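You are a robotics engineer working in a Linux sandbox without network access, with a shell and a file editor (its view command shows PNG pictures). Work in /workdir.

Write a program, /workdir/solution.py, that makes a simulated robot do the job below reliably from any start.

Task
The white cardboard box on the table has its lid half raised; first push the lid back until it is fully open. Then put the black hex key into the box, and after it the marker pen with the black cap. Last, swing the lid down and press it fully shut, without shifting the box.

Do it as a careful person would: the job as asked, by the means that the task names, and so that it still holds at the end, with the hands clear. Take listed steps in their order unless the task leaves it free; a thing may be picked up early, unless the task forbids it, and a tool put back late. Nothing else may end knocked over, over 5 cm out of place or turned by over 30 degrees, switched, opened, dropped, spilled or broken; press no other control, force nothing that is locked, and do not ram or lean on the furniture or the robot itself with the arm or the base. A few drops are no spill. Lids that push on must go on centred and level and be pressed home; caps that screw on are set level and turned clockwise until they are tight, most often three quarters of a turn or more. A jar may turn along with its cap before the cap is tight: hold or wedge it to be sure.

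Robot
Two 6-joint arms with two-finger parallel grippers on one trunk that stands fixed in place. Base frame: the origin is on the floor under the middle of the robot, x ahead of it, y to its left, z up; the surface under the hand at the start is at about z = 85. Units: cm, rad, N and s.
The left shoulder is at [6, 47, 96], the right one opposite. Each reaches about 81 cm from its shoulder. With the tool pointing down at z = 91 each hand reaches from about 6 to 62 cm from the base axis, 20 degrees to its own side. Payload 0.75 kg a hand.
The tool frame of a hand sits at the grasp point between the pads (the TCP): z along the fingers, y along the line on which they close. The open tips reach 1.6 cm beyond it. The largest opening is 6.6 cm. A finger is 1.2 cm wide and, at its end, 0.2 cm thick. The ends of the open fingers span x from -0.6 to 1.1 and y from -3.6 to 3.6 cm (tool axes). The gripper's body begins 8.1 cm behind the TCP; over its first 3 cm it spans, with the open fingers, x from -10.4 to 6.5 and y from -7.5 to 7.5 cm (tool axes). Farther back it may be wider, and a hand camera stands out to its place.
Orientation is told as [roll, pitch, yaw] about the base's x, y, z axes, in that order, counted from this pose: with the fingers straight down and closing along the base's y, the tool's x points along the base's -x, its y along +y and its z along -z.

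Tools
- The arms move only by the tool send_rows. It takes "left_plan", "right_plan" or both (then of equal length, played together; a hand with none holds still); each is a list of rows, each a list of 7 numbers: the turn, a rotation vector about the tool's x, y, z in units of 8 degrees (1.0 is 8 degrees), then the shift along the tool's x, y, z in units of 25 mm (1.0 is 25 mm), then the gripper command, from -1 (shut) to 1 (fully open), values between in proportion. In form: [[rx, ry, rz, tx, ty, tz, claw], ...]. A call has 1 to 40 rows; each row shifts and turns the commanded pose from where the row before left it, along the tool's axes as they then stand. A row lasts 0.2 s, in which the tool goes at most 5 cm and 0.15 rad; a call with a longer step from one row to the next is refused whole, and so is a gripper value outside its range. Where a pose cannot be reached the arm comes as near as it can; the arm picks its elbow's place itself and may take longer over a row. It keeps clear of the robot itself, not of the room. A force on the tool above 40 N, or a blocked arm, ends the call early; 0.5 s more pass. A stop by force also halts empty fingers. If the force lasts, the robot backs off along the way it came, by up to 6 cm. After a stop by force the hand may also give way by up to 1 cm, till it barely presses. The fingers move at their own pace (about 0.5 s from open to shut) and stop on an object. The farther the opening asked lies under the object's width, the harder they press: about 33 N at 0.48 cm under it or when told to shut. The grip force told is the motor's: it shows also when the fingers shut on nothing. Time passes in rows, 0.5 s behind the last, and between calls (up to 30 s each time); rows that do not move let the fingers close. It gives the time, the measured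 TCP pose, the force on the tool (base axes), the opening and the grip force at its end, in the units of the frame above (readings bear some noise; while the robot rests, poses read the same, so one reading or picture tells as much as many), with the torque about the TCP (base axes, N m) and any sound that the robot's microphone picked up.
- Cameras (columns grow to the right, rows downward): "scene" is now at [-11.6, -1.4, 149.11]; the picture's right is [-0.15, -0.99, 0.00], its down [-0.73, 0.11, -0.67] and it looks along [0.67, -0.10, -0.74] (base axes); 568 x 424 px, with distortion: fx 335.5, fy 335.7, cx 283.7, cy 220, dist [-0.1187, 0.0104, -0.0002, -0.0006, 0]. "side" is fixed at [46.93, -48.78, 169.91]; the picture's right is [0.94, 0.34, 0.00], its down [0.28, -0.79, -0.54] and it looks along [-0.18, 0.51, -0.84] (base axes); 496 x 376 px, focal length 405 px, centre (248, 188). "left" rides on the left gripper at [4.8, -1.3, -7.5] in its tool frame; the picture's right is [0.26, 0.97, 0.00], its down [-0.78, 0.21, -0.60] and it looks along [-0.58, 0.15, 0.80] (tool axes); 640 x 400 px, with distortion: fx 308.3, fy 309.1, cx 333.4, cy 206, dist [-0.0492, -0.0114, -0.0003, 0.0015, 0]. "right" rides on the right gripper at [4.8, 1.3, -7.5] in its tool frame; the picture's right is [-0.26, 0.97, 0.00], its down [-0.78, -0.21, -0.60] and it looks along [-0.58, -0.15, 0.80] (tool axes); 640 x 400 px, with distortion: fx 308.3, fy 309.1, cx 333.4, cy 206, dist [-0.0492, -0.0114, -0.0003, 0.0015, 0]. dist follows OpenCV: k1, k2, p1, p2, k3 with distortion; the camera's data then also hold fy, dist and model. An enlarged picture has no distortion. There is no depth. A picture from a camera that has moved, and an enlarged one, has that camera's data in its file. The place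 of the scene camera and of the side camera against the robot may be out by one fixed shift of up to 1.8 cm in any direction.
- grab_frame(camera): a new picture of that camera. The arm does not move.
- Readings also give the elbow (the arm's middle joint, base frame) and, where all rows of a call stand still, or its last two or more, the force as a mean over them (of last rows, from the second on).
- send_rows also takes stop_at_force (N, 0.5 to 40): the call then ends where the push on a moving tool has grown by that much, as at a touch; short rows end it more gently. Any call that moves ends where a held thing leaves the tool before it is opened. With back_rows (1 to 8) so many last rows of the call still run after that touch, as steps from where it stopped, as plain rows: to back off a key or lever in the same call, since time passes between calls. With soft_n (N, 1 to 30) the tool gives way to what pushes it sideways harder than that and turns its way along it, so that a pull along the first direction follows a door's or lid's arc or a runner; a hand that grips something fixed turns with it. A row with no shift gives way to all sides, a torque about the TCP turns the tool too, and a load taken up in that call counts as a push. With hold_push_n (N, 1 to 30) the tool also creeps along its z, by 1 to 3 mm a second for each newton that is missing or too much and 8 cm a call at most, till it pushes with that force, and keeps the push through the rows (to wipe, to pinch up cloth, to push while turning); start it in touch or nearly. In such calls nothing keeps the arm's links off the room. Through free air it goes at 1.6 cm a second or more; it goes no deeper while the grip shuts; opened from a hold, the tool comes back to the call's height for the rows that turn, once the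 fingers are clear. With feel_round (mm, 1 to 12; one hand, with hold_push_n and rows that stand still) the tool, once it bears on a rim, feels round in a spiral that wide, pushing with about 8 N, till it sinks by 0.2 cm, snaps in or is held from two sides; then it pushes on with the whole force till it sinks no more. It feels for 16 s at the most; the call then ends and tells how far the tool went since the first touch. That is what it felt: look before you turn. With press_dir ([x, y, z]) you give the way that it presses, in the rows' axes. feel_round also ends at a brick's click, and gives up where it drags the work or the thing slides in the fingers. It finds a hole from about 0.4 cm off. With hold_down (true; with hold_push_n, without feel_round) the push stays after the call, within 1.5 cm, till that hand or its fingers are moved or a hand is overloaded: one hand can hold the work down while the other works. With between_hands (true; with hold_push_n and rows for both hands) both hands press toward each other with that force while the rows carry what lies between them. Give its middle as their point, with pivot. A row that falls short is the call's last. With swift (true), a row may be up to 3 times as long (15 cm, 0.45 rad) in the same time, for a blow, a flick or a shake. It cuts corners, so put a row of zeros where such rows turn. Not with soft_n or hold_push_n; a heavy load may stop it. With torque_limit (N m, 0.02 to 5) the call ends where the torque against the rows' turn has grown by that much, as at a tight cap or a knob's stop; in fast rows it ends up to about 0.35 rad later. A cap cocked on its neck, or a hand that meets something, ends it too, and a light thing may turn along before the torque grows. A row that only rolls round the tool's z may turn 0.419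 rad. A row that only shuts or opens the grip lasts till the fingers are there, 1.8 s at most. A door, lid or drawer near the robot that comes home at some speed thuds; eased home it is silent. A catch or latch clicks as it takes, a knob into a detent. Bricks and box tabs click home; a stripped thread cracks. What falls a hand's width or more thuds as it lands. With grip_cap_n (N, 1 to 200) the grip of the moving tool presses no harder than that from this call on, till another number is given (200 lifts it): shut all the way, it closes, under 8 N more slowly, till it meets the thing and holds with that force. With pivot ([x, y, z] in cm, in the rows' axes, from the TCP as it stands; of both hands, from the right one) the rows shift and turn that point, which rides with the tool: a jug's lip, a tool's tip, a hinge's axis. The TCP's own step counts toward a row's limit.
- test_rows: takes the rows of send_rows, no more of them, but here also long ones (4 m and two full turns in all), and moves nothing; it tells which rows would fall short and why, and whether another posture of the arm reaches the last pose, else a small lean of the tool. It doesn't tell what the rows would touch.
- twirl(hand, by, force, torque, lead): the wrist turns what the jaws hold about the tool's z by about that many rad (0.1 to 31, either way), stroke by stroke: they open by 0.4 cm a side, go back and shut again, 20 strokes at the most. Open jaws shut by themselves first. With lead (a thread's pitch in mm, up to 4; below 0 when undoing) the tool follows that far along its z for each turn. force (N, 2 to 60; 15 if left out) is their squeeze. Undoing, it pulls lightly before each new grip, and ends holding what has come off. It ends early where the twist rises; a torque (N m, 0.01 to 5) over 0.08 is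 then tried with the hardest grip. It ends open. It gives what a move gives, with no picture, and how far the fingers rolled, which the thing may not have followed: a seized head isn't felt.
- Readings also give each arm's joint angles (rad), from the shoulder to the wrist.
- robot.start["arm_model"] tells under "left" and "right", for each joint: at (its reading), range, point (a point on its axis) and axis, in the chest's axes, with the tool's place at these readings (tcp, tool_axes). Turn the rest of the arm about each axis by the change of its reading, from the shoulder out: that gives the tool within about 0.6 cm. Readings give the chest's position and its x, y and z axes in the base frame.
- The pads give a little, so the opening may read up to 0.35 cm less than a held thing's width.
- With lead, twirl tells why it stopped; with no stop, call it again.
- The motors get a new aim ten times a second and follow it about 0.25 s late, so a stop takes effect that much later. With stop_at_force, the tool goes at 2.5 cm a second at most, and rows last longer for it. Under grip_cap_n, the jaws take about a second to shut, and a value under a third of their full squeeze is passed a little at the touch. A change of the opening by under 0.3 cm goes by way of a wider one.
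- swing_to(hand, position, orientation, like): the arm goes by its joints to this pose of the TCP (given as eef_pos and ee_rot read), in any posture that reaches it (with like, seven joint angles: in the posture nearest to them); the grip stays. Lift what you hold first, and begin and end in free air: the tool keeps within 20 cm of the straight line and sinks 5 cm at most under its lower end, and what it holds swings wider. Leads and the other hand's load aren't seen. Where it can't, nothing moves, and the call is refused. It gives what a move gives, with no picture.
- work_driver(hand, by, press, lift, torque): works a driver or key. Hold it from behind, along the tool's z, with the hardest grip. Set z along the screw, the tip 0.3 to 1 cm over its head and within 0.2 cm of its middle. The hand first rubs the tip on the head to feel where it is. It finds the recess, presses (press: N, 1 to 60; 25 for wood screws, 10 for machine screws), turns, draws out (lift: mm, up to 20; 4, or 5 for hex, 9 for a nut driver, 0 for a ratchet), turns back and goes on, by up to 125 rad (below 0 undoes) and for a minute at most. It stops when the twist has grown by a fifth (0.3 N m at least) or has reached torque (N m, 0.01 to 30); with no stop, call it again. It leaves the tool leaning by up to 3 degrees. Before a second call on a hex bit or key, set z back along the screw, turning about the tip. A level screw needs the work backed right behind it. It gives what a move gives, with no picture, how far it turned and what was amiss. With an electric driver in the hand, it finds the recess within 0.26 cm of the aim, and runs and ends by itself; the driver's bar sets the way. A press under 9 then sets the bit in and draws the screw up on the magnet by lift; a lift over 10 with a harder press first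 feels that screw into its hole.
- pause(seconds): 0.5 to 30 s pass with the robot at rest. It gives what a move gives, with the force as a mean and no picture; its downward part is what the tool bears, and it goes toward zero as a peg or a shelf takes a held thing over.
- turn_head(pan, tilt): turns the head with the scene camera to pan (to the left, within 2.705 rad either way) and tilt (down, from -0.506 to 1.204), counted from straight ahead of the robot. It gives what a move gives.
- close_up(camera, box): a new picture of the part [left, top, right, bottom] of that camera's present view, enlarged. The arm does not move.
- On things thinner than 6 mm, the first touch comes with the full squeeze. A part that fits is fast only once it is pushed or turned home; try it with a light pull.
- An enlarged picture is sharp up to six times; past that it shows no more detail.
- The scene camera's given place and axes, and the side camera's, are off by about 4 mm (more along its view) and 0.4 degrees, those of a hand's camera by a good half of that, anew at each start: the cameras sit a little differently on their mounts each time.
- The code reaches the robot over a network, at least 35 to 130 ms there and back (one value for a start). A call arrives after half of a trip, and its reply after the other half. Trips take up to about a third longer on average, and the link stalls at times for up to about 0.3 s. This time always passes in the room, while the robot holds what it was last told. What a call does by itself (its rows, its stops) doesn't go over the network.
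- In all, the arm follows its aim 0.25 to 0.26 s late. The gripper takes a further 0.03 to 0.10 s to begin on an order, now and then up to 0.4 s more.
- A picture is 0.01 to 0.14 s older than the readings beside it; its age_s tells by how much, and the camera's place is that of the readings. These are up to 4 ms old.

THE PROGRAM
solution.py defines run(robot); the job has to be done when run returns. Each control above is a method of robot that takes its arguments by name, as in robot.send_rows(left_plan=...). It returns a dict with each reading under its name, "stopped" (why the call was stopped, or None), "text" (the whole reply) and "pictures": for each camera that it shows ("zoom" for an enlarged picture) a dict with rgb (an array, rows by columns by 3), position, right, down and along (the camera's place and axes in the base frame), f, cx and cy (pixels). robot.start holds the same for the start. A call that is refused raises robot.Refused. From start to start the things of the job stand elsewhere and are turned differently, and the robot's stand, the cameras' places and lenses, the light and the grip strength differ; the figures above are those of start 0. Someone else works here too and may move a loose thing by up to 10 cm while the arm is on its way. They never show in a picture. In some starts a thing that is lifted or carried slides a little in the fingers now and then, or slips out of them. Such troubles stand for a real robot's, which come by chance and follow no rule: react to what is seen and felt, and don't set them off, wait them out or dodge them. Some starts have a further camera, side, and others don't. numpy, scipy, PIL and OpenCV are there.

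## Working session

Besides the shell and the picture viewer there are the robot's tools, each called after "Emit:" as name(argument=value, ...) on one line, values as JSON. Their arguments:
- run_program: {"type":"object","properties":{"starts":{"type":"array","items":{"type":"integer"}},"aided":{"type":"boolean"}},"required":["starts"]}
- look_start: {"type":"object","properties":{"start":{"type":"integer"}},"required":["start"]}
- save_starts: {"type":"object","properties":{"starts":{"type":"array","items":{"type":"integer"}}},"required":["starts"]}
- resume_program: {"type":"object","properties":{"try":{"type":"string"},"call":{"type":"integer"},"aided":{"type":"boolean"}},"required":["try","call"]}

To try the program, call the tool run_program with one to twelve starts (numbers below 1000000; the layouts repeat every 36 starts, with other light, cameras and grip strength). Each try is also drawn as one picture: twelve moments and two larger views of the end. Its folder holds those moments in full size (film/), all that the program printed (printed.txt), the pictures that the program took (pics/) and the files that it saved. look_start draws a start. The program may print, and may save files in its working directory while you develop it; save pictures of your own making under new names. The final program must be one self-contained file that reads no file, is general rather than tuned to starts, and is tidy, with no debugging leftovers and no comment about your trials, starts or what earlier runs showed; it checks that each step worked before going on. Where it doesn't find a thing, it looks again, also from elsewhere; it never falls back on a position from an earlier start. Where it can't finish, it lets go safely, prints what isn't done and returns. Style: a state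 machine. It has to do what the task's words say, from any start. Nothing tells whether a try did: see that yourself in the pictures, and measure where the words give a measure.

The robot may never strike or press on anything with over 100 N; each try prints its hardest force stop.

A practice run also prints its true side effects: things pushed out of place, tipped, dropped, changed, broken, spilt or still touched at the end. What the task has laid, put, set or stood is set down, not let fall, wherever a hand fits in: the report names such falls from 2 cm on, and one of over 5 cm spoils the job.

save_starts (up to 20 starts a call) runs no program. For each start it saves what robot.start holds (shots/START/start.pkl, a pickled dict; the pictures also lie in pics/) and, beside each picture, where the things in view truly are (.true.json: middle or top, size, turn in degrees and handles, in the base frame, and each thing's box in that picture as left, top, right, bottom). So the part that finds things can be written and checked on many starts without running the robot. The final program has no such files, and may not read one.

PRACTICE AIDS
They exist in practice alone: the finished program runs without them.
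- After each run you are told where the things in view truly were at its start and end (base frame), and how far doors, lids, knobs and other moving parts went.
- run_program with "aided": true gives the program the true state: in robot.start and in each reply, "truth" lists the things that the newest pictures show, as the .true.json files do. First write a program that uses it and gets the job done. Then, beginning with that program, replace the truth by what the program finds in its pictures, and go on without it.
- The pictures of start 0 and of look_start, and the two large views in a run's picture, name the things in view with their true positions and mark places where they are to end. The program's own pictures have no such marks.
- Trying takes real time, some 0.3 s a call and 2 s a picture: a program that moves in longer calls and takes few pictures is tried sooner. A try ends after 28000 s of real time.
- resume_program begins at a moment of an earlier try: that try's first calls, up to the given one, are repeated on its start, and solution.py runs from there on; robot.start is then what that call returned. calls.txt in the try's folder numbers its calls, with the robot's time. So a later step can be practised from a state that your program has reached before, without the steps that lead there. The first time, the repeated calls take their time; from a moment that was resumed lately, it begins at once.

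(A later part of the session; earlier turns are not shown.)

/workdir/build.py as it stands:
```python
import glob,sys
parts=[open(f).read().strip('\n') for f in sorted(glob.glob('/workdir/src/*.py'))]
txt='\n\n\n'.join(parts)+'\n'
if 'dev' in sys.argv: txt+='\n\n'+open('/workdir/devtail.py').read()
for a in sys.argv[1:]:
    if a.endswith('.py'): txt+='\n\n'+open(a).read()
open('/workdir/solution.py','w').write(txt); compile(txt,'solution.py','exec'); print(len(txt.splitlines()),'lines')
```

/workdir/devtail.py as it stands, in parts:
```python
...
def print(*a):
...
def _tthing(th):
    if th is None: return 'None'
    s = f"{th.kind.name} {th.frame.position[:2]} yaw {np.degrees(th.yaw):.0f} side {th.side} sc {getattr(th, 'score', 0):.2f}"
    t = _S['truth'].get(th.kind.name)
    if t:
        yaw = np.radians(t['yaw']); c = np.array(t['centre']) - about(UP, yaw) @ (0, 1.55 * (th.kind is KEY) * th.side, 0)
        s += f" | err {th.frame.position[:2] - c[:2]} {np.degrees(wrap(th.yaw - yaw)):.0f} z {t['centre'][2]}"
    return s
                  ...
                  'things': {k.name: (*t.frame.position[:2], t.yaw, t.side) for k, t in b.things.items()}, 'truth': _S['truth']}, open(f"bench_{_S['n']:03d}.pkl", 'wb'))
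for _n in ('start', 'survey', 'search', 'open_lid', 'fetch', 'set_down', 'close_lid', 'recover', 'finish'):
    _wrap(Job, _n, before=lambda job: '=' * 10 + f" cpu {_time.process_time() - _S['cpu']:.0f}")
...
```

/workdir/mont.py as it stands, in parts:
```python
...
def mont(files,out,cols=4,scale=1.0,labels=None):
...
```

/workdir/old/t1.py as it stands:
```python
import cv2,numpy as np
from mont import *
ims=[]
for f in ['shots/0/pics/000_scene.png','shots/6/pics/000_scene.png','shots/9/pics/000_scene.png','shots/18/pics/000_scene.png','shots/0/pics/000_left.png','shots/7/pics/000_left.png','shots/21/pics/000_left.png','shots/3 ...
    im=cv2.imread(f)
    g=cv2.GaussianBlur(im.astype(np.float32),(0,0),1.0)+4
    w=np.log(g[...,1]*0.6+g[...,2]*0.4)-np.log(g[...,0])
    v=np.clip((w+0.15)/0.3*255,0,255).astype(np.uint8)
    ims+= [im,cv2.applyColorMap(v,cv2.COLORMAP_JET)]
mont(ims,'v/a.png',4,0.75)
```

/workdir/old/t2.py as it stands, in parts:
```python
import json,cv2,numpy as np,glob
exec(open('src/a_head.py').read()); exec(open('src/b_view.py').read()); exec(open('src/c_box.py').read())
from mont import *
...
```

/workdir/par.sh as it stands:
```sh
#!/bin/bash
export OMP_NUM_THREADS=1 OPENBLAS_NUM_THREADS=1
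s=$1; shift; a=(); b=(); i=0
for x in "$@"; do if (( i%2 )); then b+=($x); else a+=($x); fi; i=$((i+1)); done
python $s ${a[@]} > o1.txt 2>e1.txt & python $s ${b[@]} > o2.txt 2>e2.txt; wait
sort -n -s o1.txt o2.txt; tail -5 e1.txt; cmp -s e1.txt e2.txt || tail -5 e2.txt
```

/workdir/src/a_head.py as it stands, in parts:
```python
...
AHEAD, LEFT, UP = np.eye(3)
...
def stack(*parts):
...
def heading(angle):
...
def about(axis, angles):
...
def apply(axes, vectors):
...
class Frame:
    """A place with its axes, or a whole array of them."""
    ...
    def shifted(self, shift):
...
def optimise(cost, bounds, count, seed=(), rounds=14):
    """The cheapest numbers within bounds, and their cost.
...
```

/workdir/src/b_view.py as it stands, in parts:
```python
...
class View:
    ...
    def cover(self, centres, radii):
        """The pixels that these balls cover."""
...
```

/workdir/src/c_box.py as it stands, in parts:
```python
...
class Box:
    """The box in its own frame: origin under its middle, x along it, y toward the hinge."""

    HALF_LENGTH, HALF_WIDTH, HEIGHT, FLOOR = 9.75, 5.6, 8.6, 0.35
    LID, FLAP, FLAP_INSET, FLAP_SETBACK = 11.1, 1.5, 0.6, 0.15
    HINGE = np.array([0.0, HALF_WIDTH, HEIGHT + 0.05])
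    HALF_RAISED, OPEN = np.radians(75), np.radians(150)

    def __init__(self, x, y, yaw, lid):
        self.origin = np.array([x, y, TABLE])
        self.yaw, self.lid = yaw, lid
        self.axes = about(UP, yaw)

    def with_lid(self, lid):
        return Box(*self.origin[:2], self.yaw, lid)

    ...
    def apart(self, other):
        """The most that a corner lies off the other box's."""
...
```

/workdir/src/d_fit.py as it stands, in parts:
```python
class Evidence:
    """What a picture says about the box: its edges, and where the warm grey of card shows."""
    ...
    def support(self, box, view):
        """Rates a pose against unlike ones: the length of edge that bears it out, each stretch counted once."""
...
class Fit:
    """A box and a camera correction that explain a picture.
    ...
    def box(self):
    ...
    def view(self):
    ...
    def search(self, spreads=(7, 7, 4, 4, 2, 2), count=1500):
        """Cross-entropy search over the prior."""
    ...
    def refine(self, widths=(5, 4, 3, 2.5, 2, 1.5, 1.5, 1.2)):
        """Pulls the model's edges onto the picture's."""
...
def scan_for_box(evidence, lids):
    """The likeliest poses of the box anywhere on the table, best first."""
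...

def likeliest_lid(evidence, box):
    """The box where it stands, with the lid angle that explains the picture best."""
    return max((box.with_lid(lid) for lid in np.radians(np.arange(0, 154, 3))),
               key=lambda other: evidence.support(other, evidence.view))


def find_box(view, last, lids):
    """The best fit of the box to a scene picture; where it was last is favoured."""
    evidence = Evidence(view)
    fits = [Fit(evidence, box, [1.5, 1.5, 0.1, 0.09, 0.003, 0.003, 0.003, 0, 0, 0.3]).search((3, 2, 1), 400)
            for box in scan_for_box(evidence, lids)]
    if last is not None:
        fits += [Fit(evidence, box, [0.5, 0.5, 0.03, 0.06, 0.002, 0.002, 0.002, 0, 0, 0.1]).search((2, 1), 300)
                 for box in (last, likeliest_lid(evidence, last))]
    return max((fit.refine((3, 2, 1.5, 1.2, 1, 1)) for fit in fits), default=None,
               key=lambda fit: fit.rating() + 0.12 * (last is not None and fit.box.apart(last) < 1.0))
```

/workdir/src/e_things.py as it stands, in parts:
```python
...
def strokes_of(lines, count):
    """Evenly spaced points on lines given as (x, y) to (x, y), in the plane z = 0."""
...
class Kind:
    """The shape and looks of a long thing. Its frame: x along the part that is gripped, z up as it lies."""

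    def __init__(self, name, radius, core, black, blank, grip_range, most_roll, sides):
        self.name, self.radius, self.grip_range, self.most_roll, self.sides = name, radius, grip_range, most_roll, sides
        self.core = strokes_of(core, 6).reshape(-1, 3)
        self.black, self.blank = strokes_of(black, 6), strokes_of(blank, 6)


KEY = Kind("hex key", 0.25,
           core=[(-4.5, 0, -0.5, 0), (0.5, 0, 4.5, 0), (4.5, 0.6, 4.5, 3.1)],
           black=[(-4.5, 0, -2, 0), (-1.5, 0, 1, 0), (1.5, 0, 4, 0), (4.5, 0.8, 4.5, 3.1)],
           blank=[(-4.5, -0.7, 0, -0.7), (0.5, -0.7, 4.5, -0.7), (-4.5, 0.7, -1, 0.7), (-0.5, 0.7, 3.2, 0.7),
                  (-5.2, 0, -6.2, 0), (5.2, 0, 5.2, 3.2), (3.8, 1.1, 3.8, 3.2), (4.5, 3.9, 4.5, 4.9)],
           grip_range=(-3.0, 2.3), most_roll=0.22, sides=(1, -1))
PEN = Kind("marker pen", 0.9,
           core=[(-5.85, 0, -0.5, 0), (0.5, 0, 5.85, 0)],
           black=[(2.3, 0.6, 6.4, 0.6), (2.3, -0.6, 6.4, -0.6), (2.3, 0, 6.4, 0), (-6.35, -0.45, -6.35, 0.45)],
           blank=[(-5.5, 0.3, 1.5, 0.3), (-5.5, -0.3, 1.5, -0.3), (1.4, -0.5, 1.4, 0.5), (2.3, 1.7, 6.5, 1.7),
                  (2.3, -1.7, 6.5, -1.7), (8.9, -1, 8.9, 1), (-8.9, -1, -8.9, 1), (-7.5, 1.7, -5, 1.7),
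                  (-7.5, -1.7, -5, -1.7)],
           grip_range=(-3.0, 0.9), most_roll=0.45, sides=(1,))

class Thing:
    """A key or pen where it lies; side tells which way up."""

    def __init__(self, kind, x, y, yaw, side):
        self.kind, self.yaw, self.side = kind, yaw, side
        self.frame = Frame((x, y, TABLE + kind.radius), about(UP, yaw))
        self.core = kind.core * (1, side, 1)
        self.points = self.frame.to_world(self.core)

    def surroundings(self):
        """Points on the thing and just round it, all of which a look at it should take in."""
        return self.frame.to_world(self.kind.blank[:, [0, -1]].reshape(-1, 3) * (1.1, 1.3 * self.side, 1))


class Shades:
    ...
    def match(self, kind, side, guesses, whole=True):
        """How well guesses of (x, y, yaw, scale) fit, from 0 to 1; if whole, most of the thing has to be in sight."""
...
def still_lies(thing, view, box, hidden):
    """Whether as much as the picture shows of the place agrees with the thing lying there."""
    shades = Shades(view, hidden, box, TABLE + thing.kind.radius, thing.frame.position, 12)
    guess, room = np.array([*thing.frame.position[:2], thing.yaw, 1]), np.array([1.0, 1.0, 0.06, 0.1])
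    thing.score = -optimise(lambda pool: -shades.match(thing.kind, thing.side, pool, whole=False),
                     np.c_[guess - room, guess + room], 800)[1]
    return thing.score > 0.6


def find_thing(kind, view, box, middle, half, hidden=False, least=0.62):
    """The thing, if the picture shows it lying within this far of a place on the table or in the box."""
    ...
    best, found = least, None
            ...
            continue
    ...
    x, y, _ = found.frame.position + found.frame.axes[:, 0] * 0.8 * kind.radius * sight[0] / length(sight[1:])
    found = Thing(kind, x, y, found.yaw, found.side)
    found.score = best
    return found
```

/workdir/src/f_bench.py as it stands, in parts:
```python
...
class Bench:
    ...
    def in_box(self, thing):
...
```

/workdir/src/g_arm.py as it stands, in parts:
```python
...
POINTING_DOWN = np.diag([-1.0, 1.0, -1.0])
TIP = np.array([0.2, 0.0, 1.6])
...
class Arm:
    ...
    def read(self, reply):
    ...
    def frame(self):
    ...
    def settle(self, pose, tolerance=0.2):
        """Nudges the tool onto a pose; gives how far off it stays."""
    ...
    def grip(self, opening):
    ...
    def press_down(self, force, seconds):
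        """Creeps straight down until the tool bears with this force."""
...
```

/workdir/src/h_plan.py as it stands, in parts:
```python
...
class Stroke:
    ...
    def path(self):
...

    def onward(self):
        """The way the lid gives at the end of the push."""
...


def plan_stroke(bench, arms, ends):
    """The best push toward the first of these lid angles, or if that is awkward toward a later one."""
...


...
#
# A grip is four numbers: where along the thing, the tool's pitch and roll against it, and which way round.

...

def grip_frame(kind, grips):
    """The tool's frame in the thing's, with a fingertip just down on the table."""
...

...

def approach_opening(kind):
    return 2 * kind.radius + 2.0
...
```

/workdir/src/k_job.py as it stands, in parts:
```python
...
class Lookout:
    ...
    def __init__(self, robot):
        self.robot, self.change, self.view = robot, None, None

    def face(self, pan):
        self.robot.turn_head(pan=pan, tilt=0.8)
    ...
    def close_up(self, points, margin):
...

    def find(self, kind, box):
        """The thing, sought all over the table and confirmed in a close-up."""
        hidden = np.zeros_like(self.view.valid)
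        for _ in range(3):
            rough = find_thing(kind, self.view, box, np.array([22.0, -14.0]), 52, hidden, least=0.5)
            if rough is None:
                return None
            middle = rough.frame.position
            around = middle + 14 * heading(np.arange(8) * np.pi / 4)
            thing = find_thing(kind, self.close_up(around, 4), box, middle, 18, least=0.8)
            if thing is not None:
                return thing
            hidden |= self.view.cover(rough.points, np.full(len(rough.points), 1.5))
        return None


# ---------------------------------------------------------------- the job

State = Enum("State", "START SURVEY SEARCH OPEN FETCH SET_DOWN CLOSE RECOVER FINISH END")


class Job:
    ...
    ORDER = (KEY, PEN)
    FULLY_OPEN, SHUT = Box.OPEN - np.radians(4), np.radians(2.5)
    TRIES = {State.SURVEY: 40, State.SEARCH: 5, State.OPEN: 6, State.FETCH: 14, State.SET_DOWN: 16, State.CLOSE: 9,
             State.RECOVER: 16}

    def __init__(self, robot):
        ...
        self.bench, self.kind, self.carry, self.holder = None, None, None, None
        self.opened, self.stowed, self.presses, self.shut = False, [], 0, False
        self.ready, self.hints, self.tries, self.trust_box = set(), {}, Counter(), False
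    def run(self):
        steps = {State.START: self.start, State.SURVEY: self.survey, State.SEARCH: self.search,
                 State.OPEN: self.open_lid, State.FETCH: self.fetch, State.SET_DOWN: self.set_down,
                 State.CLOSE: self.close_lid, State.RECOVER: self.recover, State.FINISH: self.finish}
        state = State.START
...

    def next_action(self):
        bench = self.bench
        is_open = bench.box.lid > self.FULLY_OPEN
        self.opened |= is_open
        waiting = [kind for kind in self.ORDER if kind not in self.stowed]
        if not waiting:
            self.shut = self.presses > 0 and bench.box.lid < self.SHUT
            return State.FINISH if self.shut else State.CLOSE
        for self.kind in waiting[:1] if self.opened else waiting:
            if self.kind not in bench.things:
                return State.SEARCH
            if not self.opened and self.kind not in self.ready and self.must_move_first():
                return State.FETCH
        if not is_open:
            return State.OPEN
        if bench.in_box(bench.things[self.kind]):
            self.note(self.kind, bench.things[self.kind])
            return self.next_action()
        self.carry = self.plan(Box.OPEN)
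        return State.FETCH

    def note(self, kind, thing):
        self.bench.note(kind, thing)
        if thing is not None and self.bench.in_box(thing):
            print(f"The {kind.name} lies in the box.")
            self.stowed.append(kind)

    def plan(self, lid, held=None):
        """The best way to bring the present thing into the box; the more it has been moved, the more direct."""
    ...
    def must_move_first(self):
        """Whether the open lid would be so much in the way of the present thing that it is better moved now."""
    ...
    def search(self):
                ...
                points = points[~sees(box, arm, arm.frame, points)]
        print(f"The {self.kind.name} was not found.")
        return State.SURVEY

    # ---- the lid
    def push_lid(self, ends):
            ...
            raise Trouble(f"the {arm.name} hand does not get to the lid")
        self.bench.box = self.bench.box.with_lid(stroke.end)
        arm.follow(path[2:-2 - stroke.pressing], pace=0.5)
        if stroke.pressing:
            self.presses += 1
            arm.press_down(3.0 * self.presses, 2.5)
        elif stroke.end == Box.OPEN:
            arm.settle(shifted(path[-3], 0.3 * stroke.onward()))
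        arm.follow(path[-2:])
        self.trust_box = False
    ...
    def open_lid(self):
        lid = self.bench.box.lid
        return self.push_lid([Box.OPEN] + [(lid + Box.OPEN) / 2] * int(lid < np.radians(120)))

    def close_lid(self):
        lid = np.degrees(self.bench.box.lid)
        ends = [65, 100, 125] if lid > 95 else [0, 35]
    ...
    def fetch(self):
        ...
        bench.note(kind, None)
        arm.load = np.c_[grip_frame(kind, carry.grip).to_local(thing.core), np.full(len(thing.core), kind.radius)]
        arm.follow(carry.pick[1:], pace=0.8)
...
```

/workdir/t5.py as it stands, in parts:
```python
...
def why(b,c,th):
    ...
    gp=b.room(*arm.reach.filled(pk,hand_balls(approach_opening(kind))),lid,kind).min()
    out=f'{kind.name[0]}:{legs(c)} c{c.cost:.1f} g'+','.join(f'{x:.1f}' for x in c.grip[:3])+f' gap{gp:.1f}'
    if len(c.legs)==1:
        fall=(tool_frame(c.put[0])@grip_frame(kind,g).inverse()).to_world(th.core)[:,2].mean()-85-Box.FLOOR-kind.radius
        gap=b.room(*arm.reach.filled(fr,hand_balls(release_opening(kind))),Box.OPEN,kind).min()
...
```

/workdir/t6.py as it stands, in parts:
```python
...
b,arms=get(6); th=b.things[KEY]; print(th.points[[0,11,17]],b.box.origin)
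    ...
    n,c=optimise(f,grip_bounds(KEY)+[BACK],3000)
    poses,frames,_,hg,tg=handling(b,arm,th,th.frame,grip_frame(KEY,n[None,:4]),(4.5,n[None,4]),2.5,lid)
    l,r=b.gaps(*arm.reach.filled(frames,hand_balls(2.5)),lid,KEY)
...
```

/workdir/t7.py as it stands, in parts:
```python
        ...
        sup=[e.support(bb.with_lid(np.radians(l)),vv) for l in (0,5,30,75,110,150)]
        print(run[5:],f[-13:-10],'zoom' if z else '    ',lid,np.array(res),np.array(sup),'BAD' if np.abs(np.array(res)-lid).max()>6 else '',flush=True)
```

```bash
cd /workdir && python - <<'E'
s=open('src/d_fit.py').read()
old=s[s.index('def likeliest_lid'):]
new='''def find_box(view, last, lids):
    """The best fit of the box to a scene picture, or None; where it was last is favoured."""
    def fitted(box, room):
        sigma = room * np.array([0.5, 0.5, 0.03, 0.04, 0.0015, 0.0015, 0.0015, 0, 0, 0.1])
        return Fit(evidence, box, sigma).search((3, 2, 1), 400).refine((3, 2, 1.5, 1.2, 1, 1))

    def rating(fit):
        return fit.rating() + 0.12 * (last is not None and fit.box.apart(last) < 1.0)

    evidence = Evidence(view)
    fits = [fitted(box, 2.7) for box in scan_for_box(evidence, lids)] + ([] if last is None else [fitted(last, 1.2)])
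    if not fits:
        return None
    best = max(fits, key=rating)
    swung = [best.box.with_lid(lid) for lid in np.radians(np.arange(0, 154, 3))]
    swung.sort(key=lambda box: -evidence.support(box, best.view))
    unlike = next(box for box in swung if abs(box.lid - swung[0].lid) > 0.3)
    return max(best, fitted(swung[0], 1.2), fitted(unlike, 1.2), key=rating)
'''
s=s.replace(old,new)
open('src/d_fit.py','w').write(s)
E
./par.sh t7.py 014_start7 014_start12 014_start16 014_start25 012_start0 012_start2 | cut -c1-62,95-; cat t1.py
```

```text
012_start0 009 zoom 74.9 [74.48 74.49 74.47 74.46] [1.01 0.97 
012_start0 021      74.9 [75.62 75.7  75.62 75.63] [1.01 0.99 
012_start0 033      74.9 [75.49 75.49 75.57 75.51] [1.   0.98 
012_start0 077 zoom 150.0 [148.73 149.88 149.86 149.92] [1.05 
012_start0 092      150.0 [147.14 149.78 149.93 149.84] [0.97 
012_start0 128      150.0 [150.31 150.37  77.84 150.31] [0.67 
012_start0 150 zoom 150.0 [149.02 150.12 149.03 150.11] [1.04 
012_start0 411 zoom 5.4 [5.2  5.14 1.37 1.08] [1.03 1.01 0.8  
012_start0 419      5.4 [5.47 5.47 5.47 5.48] [0.93 1.07 0.75 
012_start0 425      5.4 [5.15 5.14 1.46 5.14] [1.03 1.14 0.83 
012_start0 443 zoom -0.0 [-0.62 -0.56  1.34  1.28] [1.11 1.08 
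012_start2 011 zoom 74.9 [75.43 75.36 75.44 75.38] [1.09 1.05 
012_start2 021      74.9 [74.06 74.07 74.1  74.02] [1.05 0.98 
012_start2 027      74.9 [-2.36 75.37 75.44  0.61] [1.02 1.01 
012_start2 070 zoom 150.0 [151.12 150.38 150.4  150.47] [1.   
012_start2 083      150.0 [152.31 149.67 152.48 152.29] [1.01 
012_start2 122      150.0 [151.35 150.89 150.58 150.73] [0.99 
012_start2 146 zoom 150.0 [150.63 150.91 150.73 150.69] [1.   
012_start2 494 zoom 5.2 [3.09 4.79 5.08 4.92] [1.02 1.09 0.71 
012_start2 501      5.2 [3.13 4.69 5.32 4.8 ] [0.96 1.02 0.68 
012_start2 507      5.2 [0.42 4.27 5.06 4.58] [0.91 0.97 0.7  
012_start2 527 zoom -0.0 [ 0.06 -1.09  0.56  0.92] [0.97 0.96 
014_start7 009 zoom 74.9 [74.36 74.36 74.39  0.2 ] [0.76 0.73 
014_start7 020      74.9 [74.42 74.39 74.35  0.79] [0.77 0.76 
014_start7 028      74.9 [74.51 74.52 74.53  1.15] [0.79 0.78 
014_start7 075 zoom 150.0 [151.12 151.09 151.1  151.11] [0.92 
014_start7 079 zoom 150.0 [151.26 151.19 151.26 151.22] [0.92 
014_start16 011 zoom 74.9 [74.89 74.84 74.85 57.73] [0.78 0.8 
014_start16 027      74.9 [74.86 74.84 74.88 57.95] [0.79 0.82
014_start16 042      74.9 [74.93 74.93 74.94 57.79] [0.75 0.77
014_start16 085 zoom 150.0 [150.5  150.38  -0.15 150.44] [0.91
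014_start16 102      150.0 [151.03 150.67 151.   150.71] [0.71
014_start16 131 zoom 150.0 [150.73 150.79  -0.03 150.79] [0.92
014_start16 142      150.0 [150.94 151.04  -0.13 150.99] [0.9 
014_start16 337 zoom 5.2 [ 6.71  6.69  6.73 -0.83] [1.01 1.01 
014_start16 348      5.2 [ 6.91  6.8   6.85 -0.65] [0.93 0.94 
014_start16 369 zoom -0.0 [ 0.78  0.71  0.66 -1.01] [1.1  1.08
014_start12 009 zoom 74.9 [77.81 76.25 76.3  76.97] [0.56 0.62
014_start12 022      74.9 [77.76 76.56 77.77 77.  ] [0.56 0.62
014_start12 035      74.9 [77.2  76.37 76.43 76.93] [0.56 0.62
014_start12 082 zoom 150.0 [149.98 150.19   7.59 150.21] [1.18
014_start12 086 zoom 150.0 [149.99 150.24   7.69 150.25] [1.19
014_start25 007 zoom 74.9 [75.25 75.26 75.24 75.23] [0.84 0.78
014_start25 020      74.9 [74.65 74.68 74.67 74.67] [0.86 0.82
014_start25 032      74.9 [74.95 75.   74.88 74.97] [0.88 0.83
014_start25 080 zoom 150.0 [  1.31 148.27 148.3  147.52] [0.91
014_start25 092      150.0 [122.59 147.6  147.12 147.6 ] [0.89
014_start25 116 zoom 150.0 [  1.29 147.67 148.34 147.67] [0.91
014_start25 160      150.0 [148.73 148.56 148.68 148.66] [0.86
014_start25 441 zoom 5.3 [4.85 4.93 4.77 4.5 ] [0.88 1.01 0.64
014_start25 448      5.3 [4.73 4.97 2.89 4.98] [0.89 1.02 0.69
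014_start25 467 zoom -0.0 [ 1.92  1.93 -0.7  -0.76] [0.96 0.95
from dev import *
out=[]
for f,lab in [(f'runs/004_start{s}/pics/002_scene.png',s) for s in (8,19,35)]+[(f'shots/{s}/pics/000_left.png',s) for s in (8,11,12,15,17,19,33,34)]:
    v=View(load(f)); k=7
    y,x=np.meshgrid(np.arange(90,35,-1/k),np.arange(60,5,-1/k))
    im=sample(v.rgb,v.project(stack(x,y,87.)))[...,::-1].copy()
    for X in range(10,60,10): cv2.line(im,(0,(60-X)*k),(8,(60-X)*k),(0,0,255),2); cv2.putText(im,str(X),(10,(60-X)*k+4),0,.4,(0,0,255))
    for Y in range(40,90,10): cv2.line(im,((90-Y)*k,im.shape[0]-8),((90-Y)*k,im.shape[0]),(0,0,255),2); cv2.putText(im,str(Y),((90-Y)*k-8,im.shape[0]-12),0,.4,(0,0,255))
    p=start(lab)['left_eef_pos']; cv2.circle(im,(int((90-p[1])*k),int((60-p[0])*k)),4,(0,255,0),-1)
    cv2.putText(im,str(lab),(100,20),0,.7,(0,0,255),2); out.append(im)
mont(out,'v/a.png',4,1)
```

```bash
cd /workdir && python - <<'E'
s=open('src/d_fit.py').read()
old=s[s.index('def find_box'):]
new='''def find_box(view, last, lids):
    """The best fit of the box to a scene picture, or None; where it was last is favoured."""
    def fitted(box, room):
        sigma = room * np.array([0.5, 0.5, 0.03, 0.04, 0.0015, 0.0015, 0.0015, 0, 0, 0.1])
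        return Fit(evidence, box, sigma).search((3, 2, 1), 400).refine((3, 2, 1.5, 1.2, 1, 1))

    def with_likeliest_lid(box):
        swung = (box.with_lid(lid) for lid in np.radians(np.arange(0, 154, 3)))
        return max(swung, key=lambda other: evidence.support(other, view))

    def rating(fit):
        return fit.rating() + 0.12 * (last is not None and fit.box.apart(last) < 1.0)

    evidence = Evidence(view)
    fits = [fitted(box, 2.7) for box in scan_for_box(evidence, lids)]
    if last is not None:
        fits += [fitted(last, 1.2), fitted(with_likeliest_lid(last), 1.2)]
    if fits:
        fits.append(fitted(with_likeliest_lid(max(fits, key=rating).box), 1.2))
    return max(fits, key=rating, default=None)
'''
s=s.replace(old,new)
open('src/d_fit.py','w').write(s)
s=open('t7.py').read()
s=s.replace("np.array(res),np.array(sup),","np.array(res),")
open('t7.py','w').write(s)
E
./par.sh t7.py 014_start7 014_start12 014_start16 014_start25 012_start0 012_start2 | awk '/BAD/||/zoom/'
```

```text
012_start0 009 zoom 74.9 [74.47 74.43 74.47 74.46] 
012_start0 077 zoom 150.0 [148.89 150.01 148.83 149.88] 
012_start0 150 zoom 150.0 [150.07 150.13 150.05 150.05] 
012_start0 411 zoom 5.4 [5.21 5.22 5.22 5.18] 
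012_start0 443 zoom -0.0 [-0.62 -0.56 -0.47 -0.56] 
012_start2 011 zoom 74.9 [75.42 75.36 75.48 75.43] 
012_start2 027      74.9 [-2.36 75.37 74.8  73.73] BAD
012_start2 070 zoom 150.0 [150.44 150.46 150.45 151.08] 
012_start2 146 zoom 150.0 [151.35 150.91 151.33 150.69] 
012_start2 494 zoom 5.2 [3.55 4.79 3.53 3.58] 
012_start2 527 zoom -0.0 [0.06 1.17 0.51 0.51] 
014_start7 009 zoom 74.9 [74.37 74.36 74.39 74.38] 
014_start7 075 zoom 150.0 [151.42 151.45 151.47 151.48] 
014_start7 079 zoom 150.0 [151.57 151.23 151.59 151.58] 
014_start16 011 zoom 74.9 [74.88 74.85 74.87 74.85] 
014_start16 085 zoom 150.0 [150.46 150.38 150.47 150.68] 
014_start16 131 zoom 150.0 [150.64 150.79 150.62 150.79] 
014_start16 337 zoom 5.2 [6.21 6.26 6.29 6.28] 
014_start16 369 zoom -0.0 [1.05 1.06 1.02 0.74] 
014_start12 009 zoom 74.9 [80.06 76.25 76.3  80.07] 
014_start12 082 zoom 150.0 [150.15 150.19 150.14 150.21] 
014_start12 086 zoom 150.0 [149.93 150.24 150.17 150.25] 
014_start25 007 zoom 74.9 [75.28 75.22 75.24 75.23] 
014_start25 080 zoom 150.0 [147.23 147.6  148.28 147.52] 
014_start25 116 zoom 150.0 [147.19 147.67 146.08 147.67] 
014_start25 441 zoom 5.3 [4.85 4.93 5.15 5.15] 
014_start25 467 zoom -0.0 [ 2.    1.96 -0.85 -0.77] 
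```

```bash
cd /workdir && python - <<'E'
s=open('src/c_box.py').read()
s=s.replace("    HALF_RAISED, OPEN = np.radians(75), np.radians(150)\n","    HALF_RAISED, TOPPLED, OPEN = np.radians([75, 135, 150])\n")
open('src/c_box.py','w').write(s)
s=open('src/k_job.py').read()
s=s.replace("""        self.bench.box = self.bench.box.with_lid(stroke.end)
""","""        self.bench.box = self.bench.box.with_lid(Box.OPEN if stroke.end == Box.TOPPLED else stroke.end)
""")
s=s.replace("""        elif stroke.end == Box.OPEN:
            arm.settle(shifted(path[-3], 0.3 * stroke.onward()))
""","")
s=s.replace("""        lid = self.bench.box.lid
        return self.push_lid([Box.OPEN] + [(lid + Box.OPEN) / 2] * int(lid < np.radians(120)))
""","""        \"\"\"The lid runs on to its stop once it leans far enough back; a push against the stop would tip the box.\"\"\"
        lid = self.bench.box.lid
        return self.push_lid([Box.TOPPLED, (lid + Box.TOPPLED) / 2] if lid < np.radians(120) else [Box.OPEN])
""")
s=s.replace("""            self.shut = self.presses > 0 and bench.box.lid < self.SHUT
""","""            self.shut = self.presses > 0 and bench.box.lid < np.radians(1.8 if self.presses == 1 else 3.3)
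""")
s=s.replace("    FULLY_OPEN, SHUT = Box.OPEN - np.radians(4), np.radians(2.5)\n","    FULLY_OPEN = Box.OPEN - np.radians(5)\n")
open('src/k_job.py','w').write(s)
s=open('src/h_plan.py').read()
a=s.index("    def onward(self):"); b=s.index("def plan_stroke")
s=s[:a].rstrip()+"\n\n\n"+s[b:]
open('src/h_plan.py','w').write(s)
E
python t6.py; python - <<'E'
import sys; sys.path.insert(0,'/workdir')
from mont import *
mont(['/workdir/shots/6/pics/000_scene.png']+(['/workdir/shots/6/pics/000_side.png']),'/workdir/v/b.png',2,1.3)
E
grep -h "measure_box" runs/01[24]_start*/log.txt | grep -E "true lid (-0.0|5\.)" | cut -c1-120
```

```text
[[60.96 -4.39 85.25]
 [52.23 -2.21 85.25]
 [51.48 -5.22 85.25]] [42.62  7.3  85.  ]
left 1.3 [2.17 0.65 0.02 0.4  4.  ] 49.16286919989681 gap lid [[-1.41 -1.38 -1.41 -1.41 -1.03]] rest [[-0.86 -0.92 -0.68 -1.02 -0.82]] [ 89  86  34 112 113] slack [[0.81 1.67 2.49 3.29 4.06]] [[1.49 2.08 2.15 1.3  0.54]] [53.33 -2.46 86.49 -3.38  0.63 -0.17]
left 2.6 [1.96 0.65 0.13 0.62 3.51] 37.1132915477581 gap lid [[-0.95 -0.96 -0.7  -0.6  -0.69]] rest [[-0.95 -0.93 -0.59 -0.61 -0.65]] [100 102  42  79  70] slack [[1.49 2.22 2.92 3.6  4.24]] [[1.49 2.08 2.36 1.62 0.88]] [53.87 -2.42 86.77 -0.2   0.6  -0.26]
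right 1.3 [ 1.55  0.35 -0.22  0.62  1.97] 22.766056900465152 gap lid [[-0.35 -0.25 -0.21 -0.18 -0.13]] rest [[-0.35 -0.08  0.74  1.8   2.12]] [107 107 107 107  70] slack [[0.5  0.8  1.07 1.32 1.55]] [[1.49 0.66 1.25 1.25 0.66]] [54.65 -3.18 86.82 -0.28  0.39  0.12]
right 2.6 [ 1.25  0.43 -0.22  0.66  1.31] 32.445614765005494 gap lid [[-0.75 -0.75 -0.4  -0.27 -0.54]] rest [[-0.75 -0.21  0.35  1.27  2.22]] [108 108 107 107  76] slack [[1.16 1.3  1.42 1.52 1.6 ]] [[1.49 0.66 1.25 1.25 1.25]] [54.79 -3.21 86.82 -0.29  0.47  0.1 ]
[376   502s]   measure_box box [43.76  8.88] yaw 251.2 lid 4.7 | err [-0.34  1.38] 0.2 true lid 5.4 q 0.83 cam [-0.  0. 
[408   544s]   measure_box box [43.61  8.98] yaw 250.6 lid -0.8 | err [-0.39  1.38] -0.4 true lid -0.0 q 0.85 cam [-0.  
[457   603s]   measure_box box [52.31 19.91] yaw 208.7 lid 1.6 | err [0.71 1.71] 0.7 true lid 5.2 q 0.78 cam [-0.  0. -0
[490   645s]   measure_box box [52.17 20.02] yaw 209.0 lid -4.2 | err [0.67 1.72] 0.0 true lid -0.0 q 0.72 cam [-0.  0. 
[304   414s]   measure_box box [49.98 -3.86] yaw 25.9 lid 6.7 | err [1.38 0.44] -0.1 true lid 5.2 q 0.82 cam [-0.  0.  0
[335   461s]   measure_box box [50.05 -3.91] yaw 25.8 lid 1.2 | err [1.45 0.39] -0.2 true lid -0.0 q 0.83 cam [-0.  0. -
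[403   591s]   measure_box box [47.35 13.64] yaw 341.9 lid 4.0 | err [ 0.95 -0.16] 0.9 true lid 5.3 q 0.77 cam [-0.  0. 
[429   629s]   measure_box box [47.15 13.75] yaw 341.9 lid -1.5 | err [ 0.95 -0.15] 0.9 true lid -0.0 q 0.75 cam [-0.  0
```

View /workdir/v/a.png

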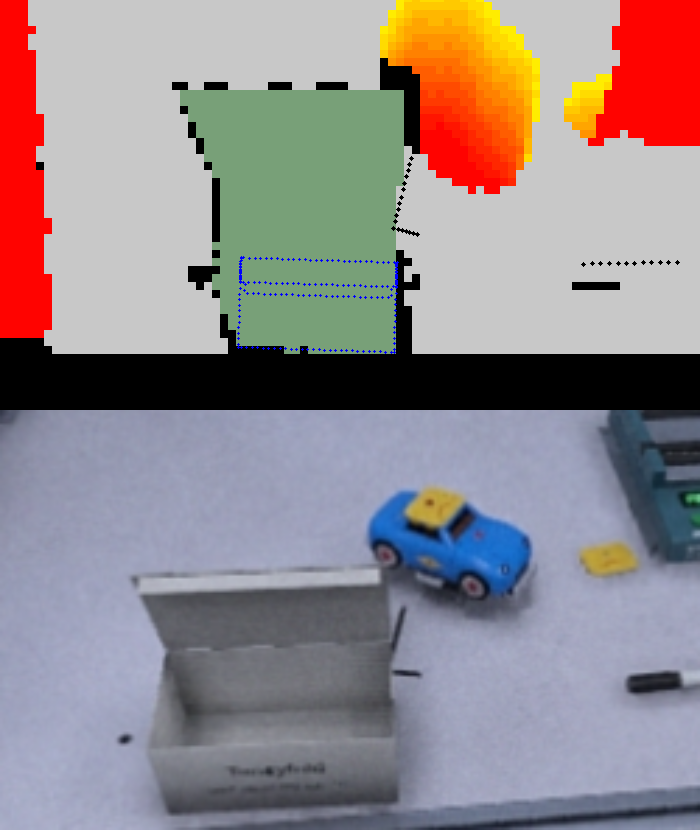

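```bash
cd /workdir && python - <<'E'
s=open('src/e_things.py').read()
s=s.replace('''    """The shape and looks of a long thing. Its frame: x along the part that is gripped, z up as it lies."""

    def __init__(self, name, radius, core, black, blank, grip_range, most_roll, sides):
        self.name, self.radius, self.grip_range, self.most_roll, self.sides = name, radius, grip_range, most_roll, sides
''','''    """The shape and looks of a long thing, as lines in its own frame: x along it, z up as it lies."""

    def __init__(self, name, radius, core, black, blank, handles, most_roll, sides):
        self.name, self.radius, self.most_roll, self.sides = name, radius, most_roll, sides
        self.handles = strokes_of(handles, 2)
''')
s=s.replace("grip_range=(-3.0, 2.3), most_roll","handles=[(-3.0, 0, 2.3, 0), (4.5, 1.9, 4.5, 2.3)], most_roll")
s=s.replace("grip_range=(-3.0, 0.9), most_roll","handles=[(-3.0, 0, 0.9, 0)], most_roll")
s=s.replace('''    """A key or pen where it lies; side tells which way up."""

    def __init__(self, kind, x, y, yaw, side):
        self.kind, self.yaw, self.side = kind, yaw, side
''','''    """A key or pen where it lies; side tells which way up, likeness how well a picture bore it out."""

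    def __init__(self, kind, x, y, yaw, side, likeness=1.0):
        self.kind, self.yaw, self.side, self.likeness = kind, yaw, side, likeness
''')
s=s.replace('''    thing.score = -optimise(lambda pool: -shades.match(thing.kind, thing.side, pool, whole=False),
                     np.c_[guess - room, guess + room], 800)[1]
    return thing.score > 0.6
''','''    _, cost = optimise(lambda pool: -shades.match(thing.kind, thing.side, pool, whole=False),
                       np.c_[guess - room, guess + room], 800)
    thing.likeness = -cost
    return thing.likeness > 0.68
''')
s=s.replace('''    found = Thing(kind, x, y, found.yaw, found.side)
    found.score = best
    return found
''','''    return Thing(kind, x, y, found.yaw, found.side, best)
''')
open('src/e_things.py','w').write(s)

s=open('src/h_plan.py').read()
a=s.index("# A grip is four numbers"); b=s.index("def approach_opening")
s=s[:a]+'''# A grip is four numbers: how far along a handle, the tool's pitch and roll against it, and a choice of the handle
# and of which way round the hand is.

def grip_bounds(kind):
    return [(0, 1), (-0.65, 0.65), (-kind.most_roll, kind.most_roll), (0, 2 * len(kind.handles) - 0.01)]


def grip_frame(thing, grips):
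    """The tool's frame in the thing's, with a fingertip just down on the table."""
    share, pitch, roll, choice = np.moveaxis(grips, -1, 0)
    handle, radius = thing.kind.handles[choice.astype(int) // 2] * (1, thing.side, 1), thing.kind.radius
    along = handle[..., 1, :] - handle[..., 0, :]
    axes = (about(UP, np.arctan2(along[..., 1], along[..., 0])) @ about(AHEAD, roll) @ about(LEFT, pitch)
            @ about(UP, np.pi * np.floor(choice)) @ POINTING_DOWN)
    x, y, z = np.moveaxis(np.abs(axes[..., 2, :]), -1, 0)
    depth = TIP[2] - (radius - 0.55 * x - (radius + 0.2) * y) / z
    return Frame(handle[..., 0, :] + share[..., None] * along - apply(axes, stack(TIP[0], 0.0, depth)), axes)


def grip_cost(kind, grips):
    share, pitch, roll, choice = grips.T[:4]
    return 0.7 * (share - 0.7) ** 2 + 0.7 * (pitch / 0.65) ** 2 + 0.9 * (roll / kind.most_roll) ** 2 + choice // 2


'''+s[b:]
s=s.replace("grip_frame(kind, grips)","grip_frame(thing, grips)")
open('src/h_plan.py','w').write(s)

s=open('src/k_job.py').read()
s=s.replace("grip_frame(kind, carry.grip)","grip_frame(thing, carry.grip)")
open('src/k_job.py','w').write(s)
for f in ('t5.py','t6.py'):
    s=open(f).read().replace("grip_frame(kind,g)","grip_frame(th,g)").replace("grip_frame(KEY,","grip_frame(th,").replace("c.grip[:3]","c.grip")
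    open(f,'w').write(s)
s=open('devtail.py').read().replace("getattr(th, 'score', 0)","th.likeness"); open('devtail.py','w').write(s)
E
python t6.py
```

```text
[[60.96 -4.39 85.25]
 [52.23 -2.21 85.25]
 [51.48 -5.22 85.25]] [42.62  7.3  85.  ]
left 1.3 [0.99 0.65 0.05 0.   3.81] 49.22445161962121 gap lid [[-1.42 -1.43 -1.43 -1.43 -1.1 ]] rest [[-0.87 -0.94 -0.68 -0.97 -0.75]] [ 88  86  34 112 113] slack [[1.2  2.01 2.79 3.54 4.27]] [[1.49 2.08 2.23 1.43 0.68]] [53.25 -2.4  86.51 -3.37  0.62 -0.2 ]
left 2.6 [0.94 0.64 0.13 1.8  3.5 ] 37.08835043496117 gap lid [[-0.96 -0.96 -0.69 -0.6  -0.69]] rest [[-0.96 -0.94 -0.58 -0.61 -0.65]] [100 102  42  79  70] slack [[1.48 2.21 2.9  3.58 4.22]] [[1.49 2.08 2.36 1.63 0.89]] [53.85 -2.41 86.77 -0.2   0.6  -0.26]
right 1.3 [0.73 0.45 0.14 2.27 0.  ] 2.264283144900173 gap lid [[0.74 1.02 1.1  0.97 0.95]] rest [[0.74 0.74 0.74 0.74 0.95]] [95 95 95 95 95] slack [[5.86 5.67 5.46 5.23 4.98]] [[1.49 1.49 1.49 1.49 1.49]] [51.29 -5.17 86.64 -1.78  0.24  0.41]
right 2.6 [0.78 0.47 0.14 2.29 0.01] 2.282035445201475 gap lid [[0.74 1.33 1.24 1.09 1.08]] rest [[0.74 0.74 0.74 0.74 0.95]] [95 95 95 95 95] slack [[6.17 5.99 5.78 5.55 5.3 ]] [[1.49 1.49 1.49 1.49 1.49]] [51.28 -5.22 86.63 -1.78  0.24  0.43]
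```

```bash
cd /workdir && python - <<'E'
s=open('src/k_job.py').read()
a=s.index("    def find(self, kind, box):"); b=s.index("# ---------------------------------------------------------------- the job")
s=s[:a]+'''    def find(self, kind, box):
        """The thing, sought all over the table and confirmed in a close-up, or None."""
        hidden, best, least = np.zeros_like(self.view.valid), None, self.least_likeness[kind]
        for _ in range(3):
            rough = find_thing(kind, self.view, box, np.array([22.0, -14.0]), 52, hidden, least=0.5)
            if rough is None or least > 0.93:
                break
            middle = rough.frame.position
            around = middle + 14 * heading(np.arange(8) * np.pi / 4)
            best = find_thing(kind, self.close_up(around, 4), box, middle, 18, least=least) or best
            least = least if best is None else best.likeness
            hidden |= self.view.cover(rough.points, np.full(len(rough.points), 1.5))
        return best

    def misled(self, thing):
        """Asks for a better likeness from now on, since a hand found nothing where this thing seemed to lie."""
        if thing.likeness < 0.88:
            self.least_likeness[thing.kind] = thing.likeness + 0.04


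'''+s[b:]
s=s.replace('''        self.robot, self.change, self.view = robot, None, None
''','''        self.robot, self.change, self.view = robot, None, None
        self.least_likeness = {KEY: 0.76, PEN: 0.76}
''')
s=s.replace('"START SURVEY SEARCH OPEN FETCH','"START SURVEY SEARCH OPEN RAISE FETCH')
s=s.replace('''    TRIES = {State.SURVEY: 40, State.SEARCH: 5, State.OPEN: 6, State.FETCH: 14, State.SET_DOWN: 16, State.CLOSE: 9,
             State.RECOVER: 16}''','''    TRIES = {State.SURVEY: 50, State.SEARCH: 6, State.OPEN: 8, State.RAISE: 3, State.FETCH: 16, State.SET_DOWN: 18,
             State.CLOSE: 9, State.RECOVER: 18}''')
s=s.replace('''                 State.OPEN: self.open_lid, State.FETCH: self.fetch, State.SET_DOWN: self.set_down,
                 State.CLOSE: self.close_lid, State.RECOVER: self.recover, State.FINISH: self.finish}''','''                 State.OPEN: self.open_lid, State.RAISE: self.raise_lid, State.FETCH: self.fetch,
                 State.SET_DOWN: self.set_down, State.CLOSE: self.close_lid, State.RECOVER: self.recover,
                 State.FINISH: self.finish}''')
a=s.index("    def next_action(self):"); b=s.index("    def note(self, kind, thing):")
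s=s[:a]+'''    def next_action(self):
        bench = self.bench
        is_open = bench.box.lid > self.FULLY_OPEN
        self.opened |= is_open
        waiting = [kind for kind in self.ORDER if kind not in self.stowed]
        if not waiting:
            self.shut = self.lid_is_home()
            return State.FINISH if self.shut else State.CLOSE
        for self.kind in waiting[:1] if is_open else waiting:
            if self.kind not in bench.things:
                return State.SEARCH
            if not is_open and self.kind not in self.ready and self.must_move_first():
                return State.FETCH
        if not is_open:
            return State.OPEN
        if bench.in_box(bench.things[self.kind]):
            self.note(self.kind, bench.things[self.kind])
            return self.next_action()
        self.carry = self.plan(Box.OPEN)
        return State.RAISE if self.carry is None and self.plan(Box.UPRIGHT) else State.FETCH

    def lid_is_home(self):
        """Whether the lid lies flat, and either sank by its last few degrees under a press or withstood a second."""
        lid = np.degrees(self.bench.box.lid)
        return lid < 3.3 and (len(self.pressed_at) > 1 or any(3 < before - lid < 9 for before in self.pressed_at))

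'''+s[b:]
s=s.replace("self.opened, self.stowed, self.presses, self.shut = False, [], 0, False","self.opened, self.stowed, self.pressed_at, self.shut = False, [], [], False")
s=s.replace('''            self.presses += 1
            arm.press_down(3.0 * self.presses, 2.5)
''','''            self.pressed_at.append(np.degrees(stroke.box.lid))
            arm.press_down(3.0 * len(self.pressed_at), 2.5)
''')
s=s.replace('''        print(f"The {self.kind.name} was not found.")
        return State.SURVEY
''','''        print(f"The {self.kind.name} was not found.")
        return State.RAISE if box.lid > self.FULLY_OPEN else State.SURVEY
''')
s=s.replace('''    def close_lid(self):
''','''    def raise_lid(self):
        """Stands the lid up for the while, to get at a thing that has come to lie under it."""
        self.ready.discard(self.kind)
        return self.push_lid([Box.UPRIGHT])

    def close_lid(self):
''')
s=s.replace('''        bench.note(kind, thing)
        if thing is None or length''','''        bench.note(kind, thing)
        if thing is None:
            self.lookout.misled(expected)
        if thing is None or length''')
open('src/k_job.py','w').write(s)
s=open('src/c_box.py').read()
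s=s.replace("HALF_RAISED, TOPPLED, OPEN = np.radians([75, 135, 150])","HALF_RAISED, UPRIGHT, TOPPLED, OPEN = np.radians([75, 85, 135, 150])")
open('src/c_box.py','w').write(s)
s=open('devtail.py').read().replace("'open_lid', 'fetch'","'open_lid', 'raise_lid', 'fetch'"); open('devtail.py','w').write(s)
E
python build.py dev
```

```text
1836 lines
```

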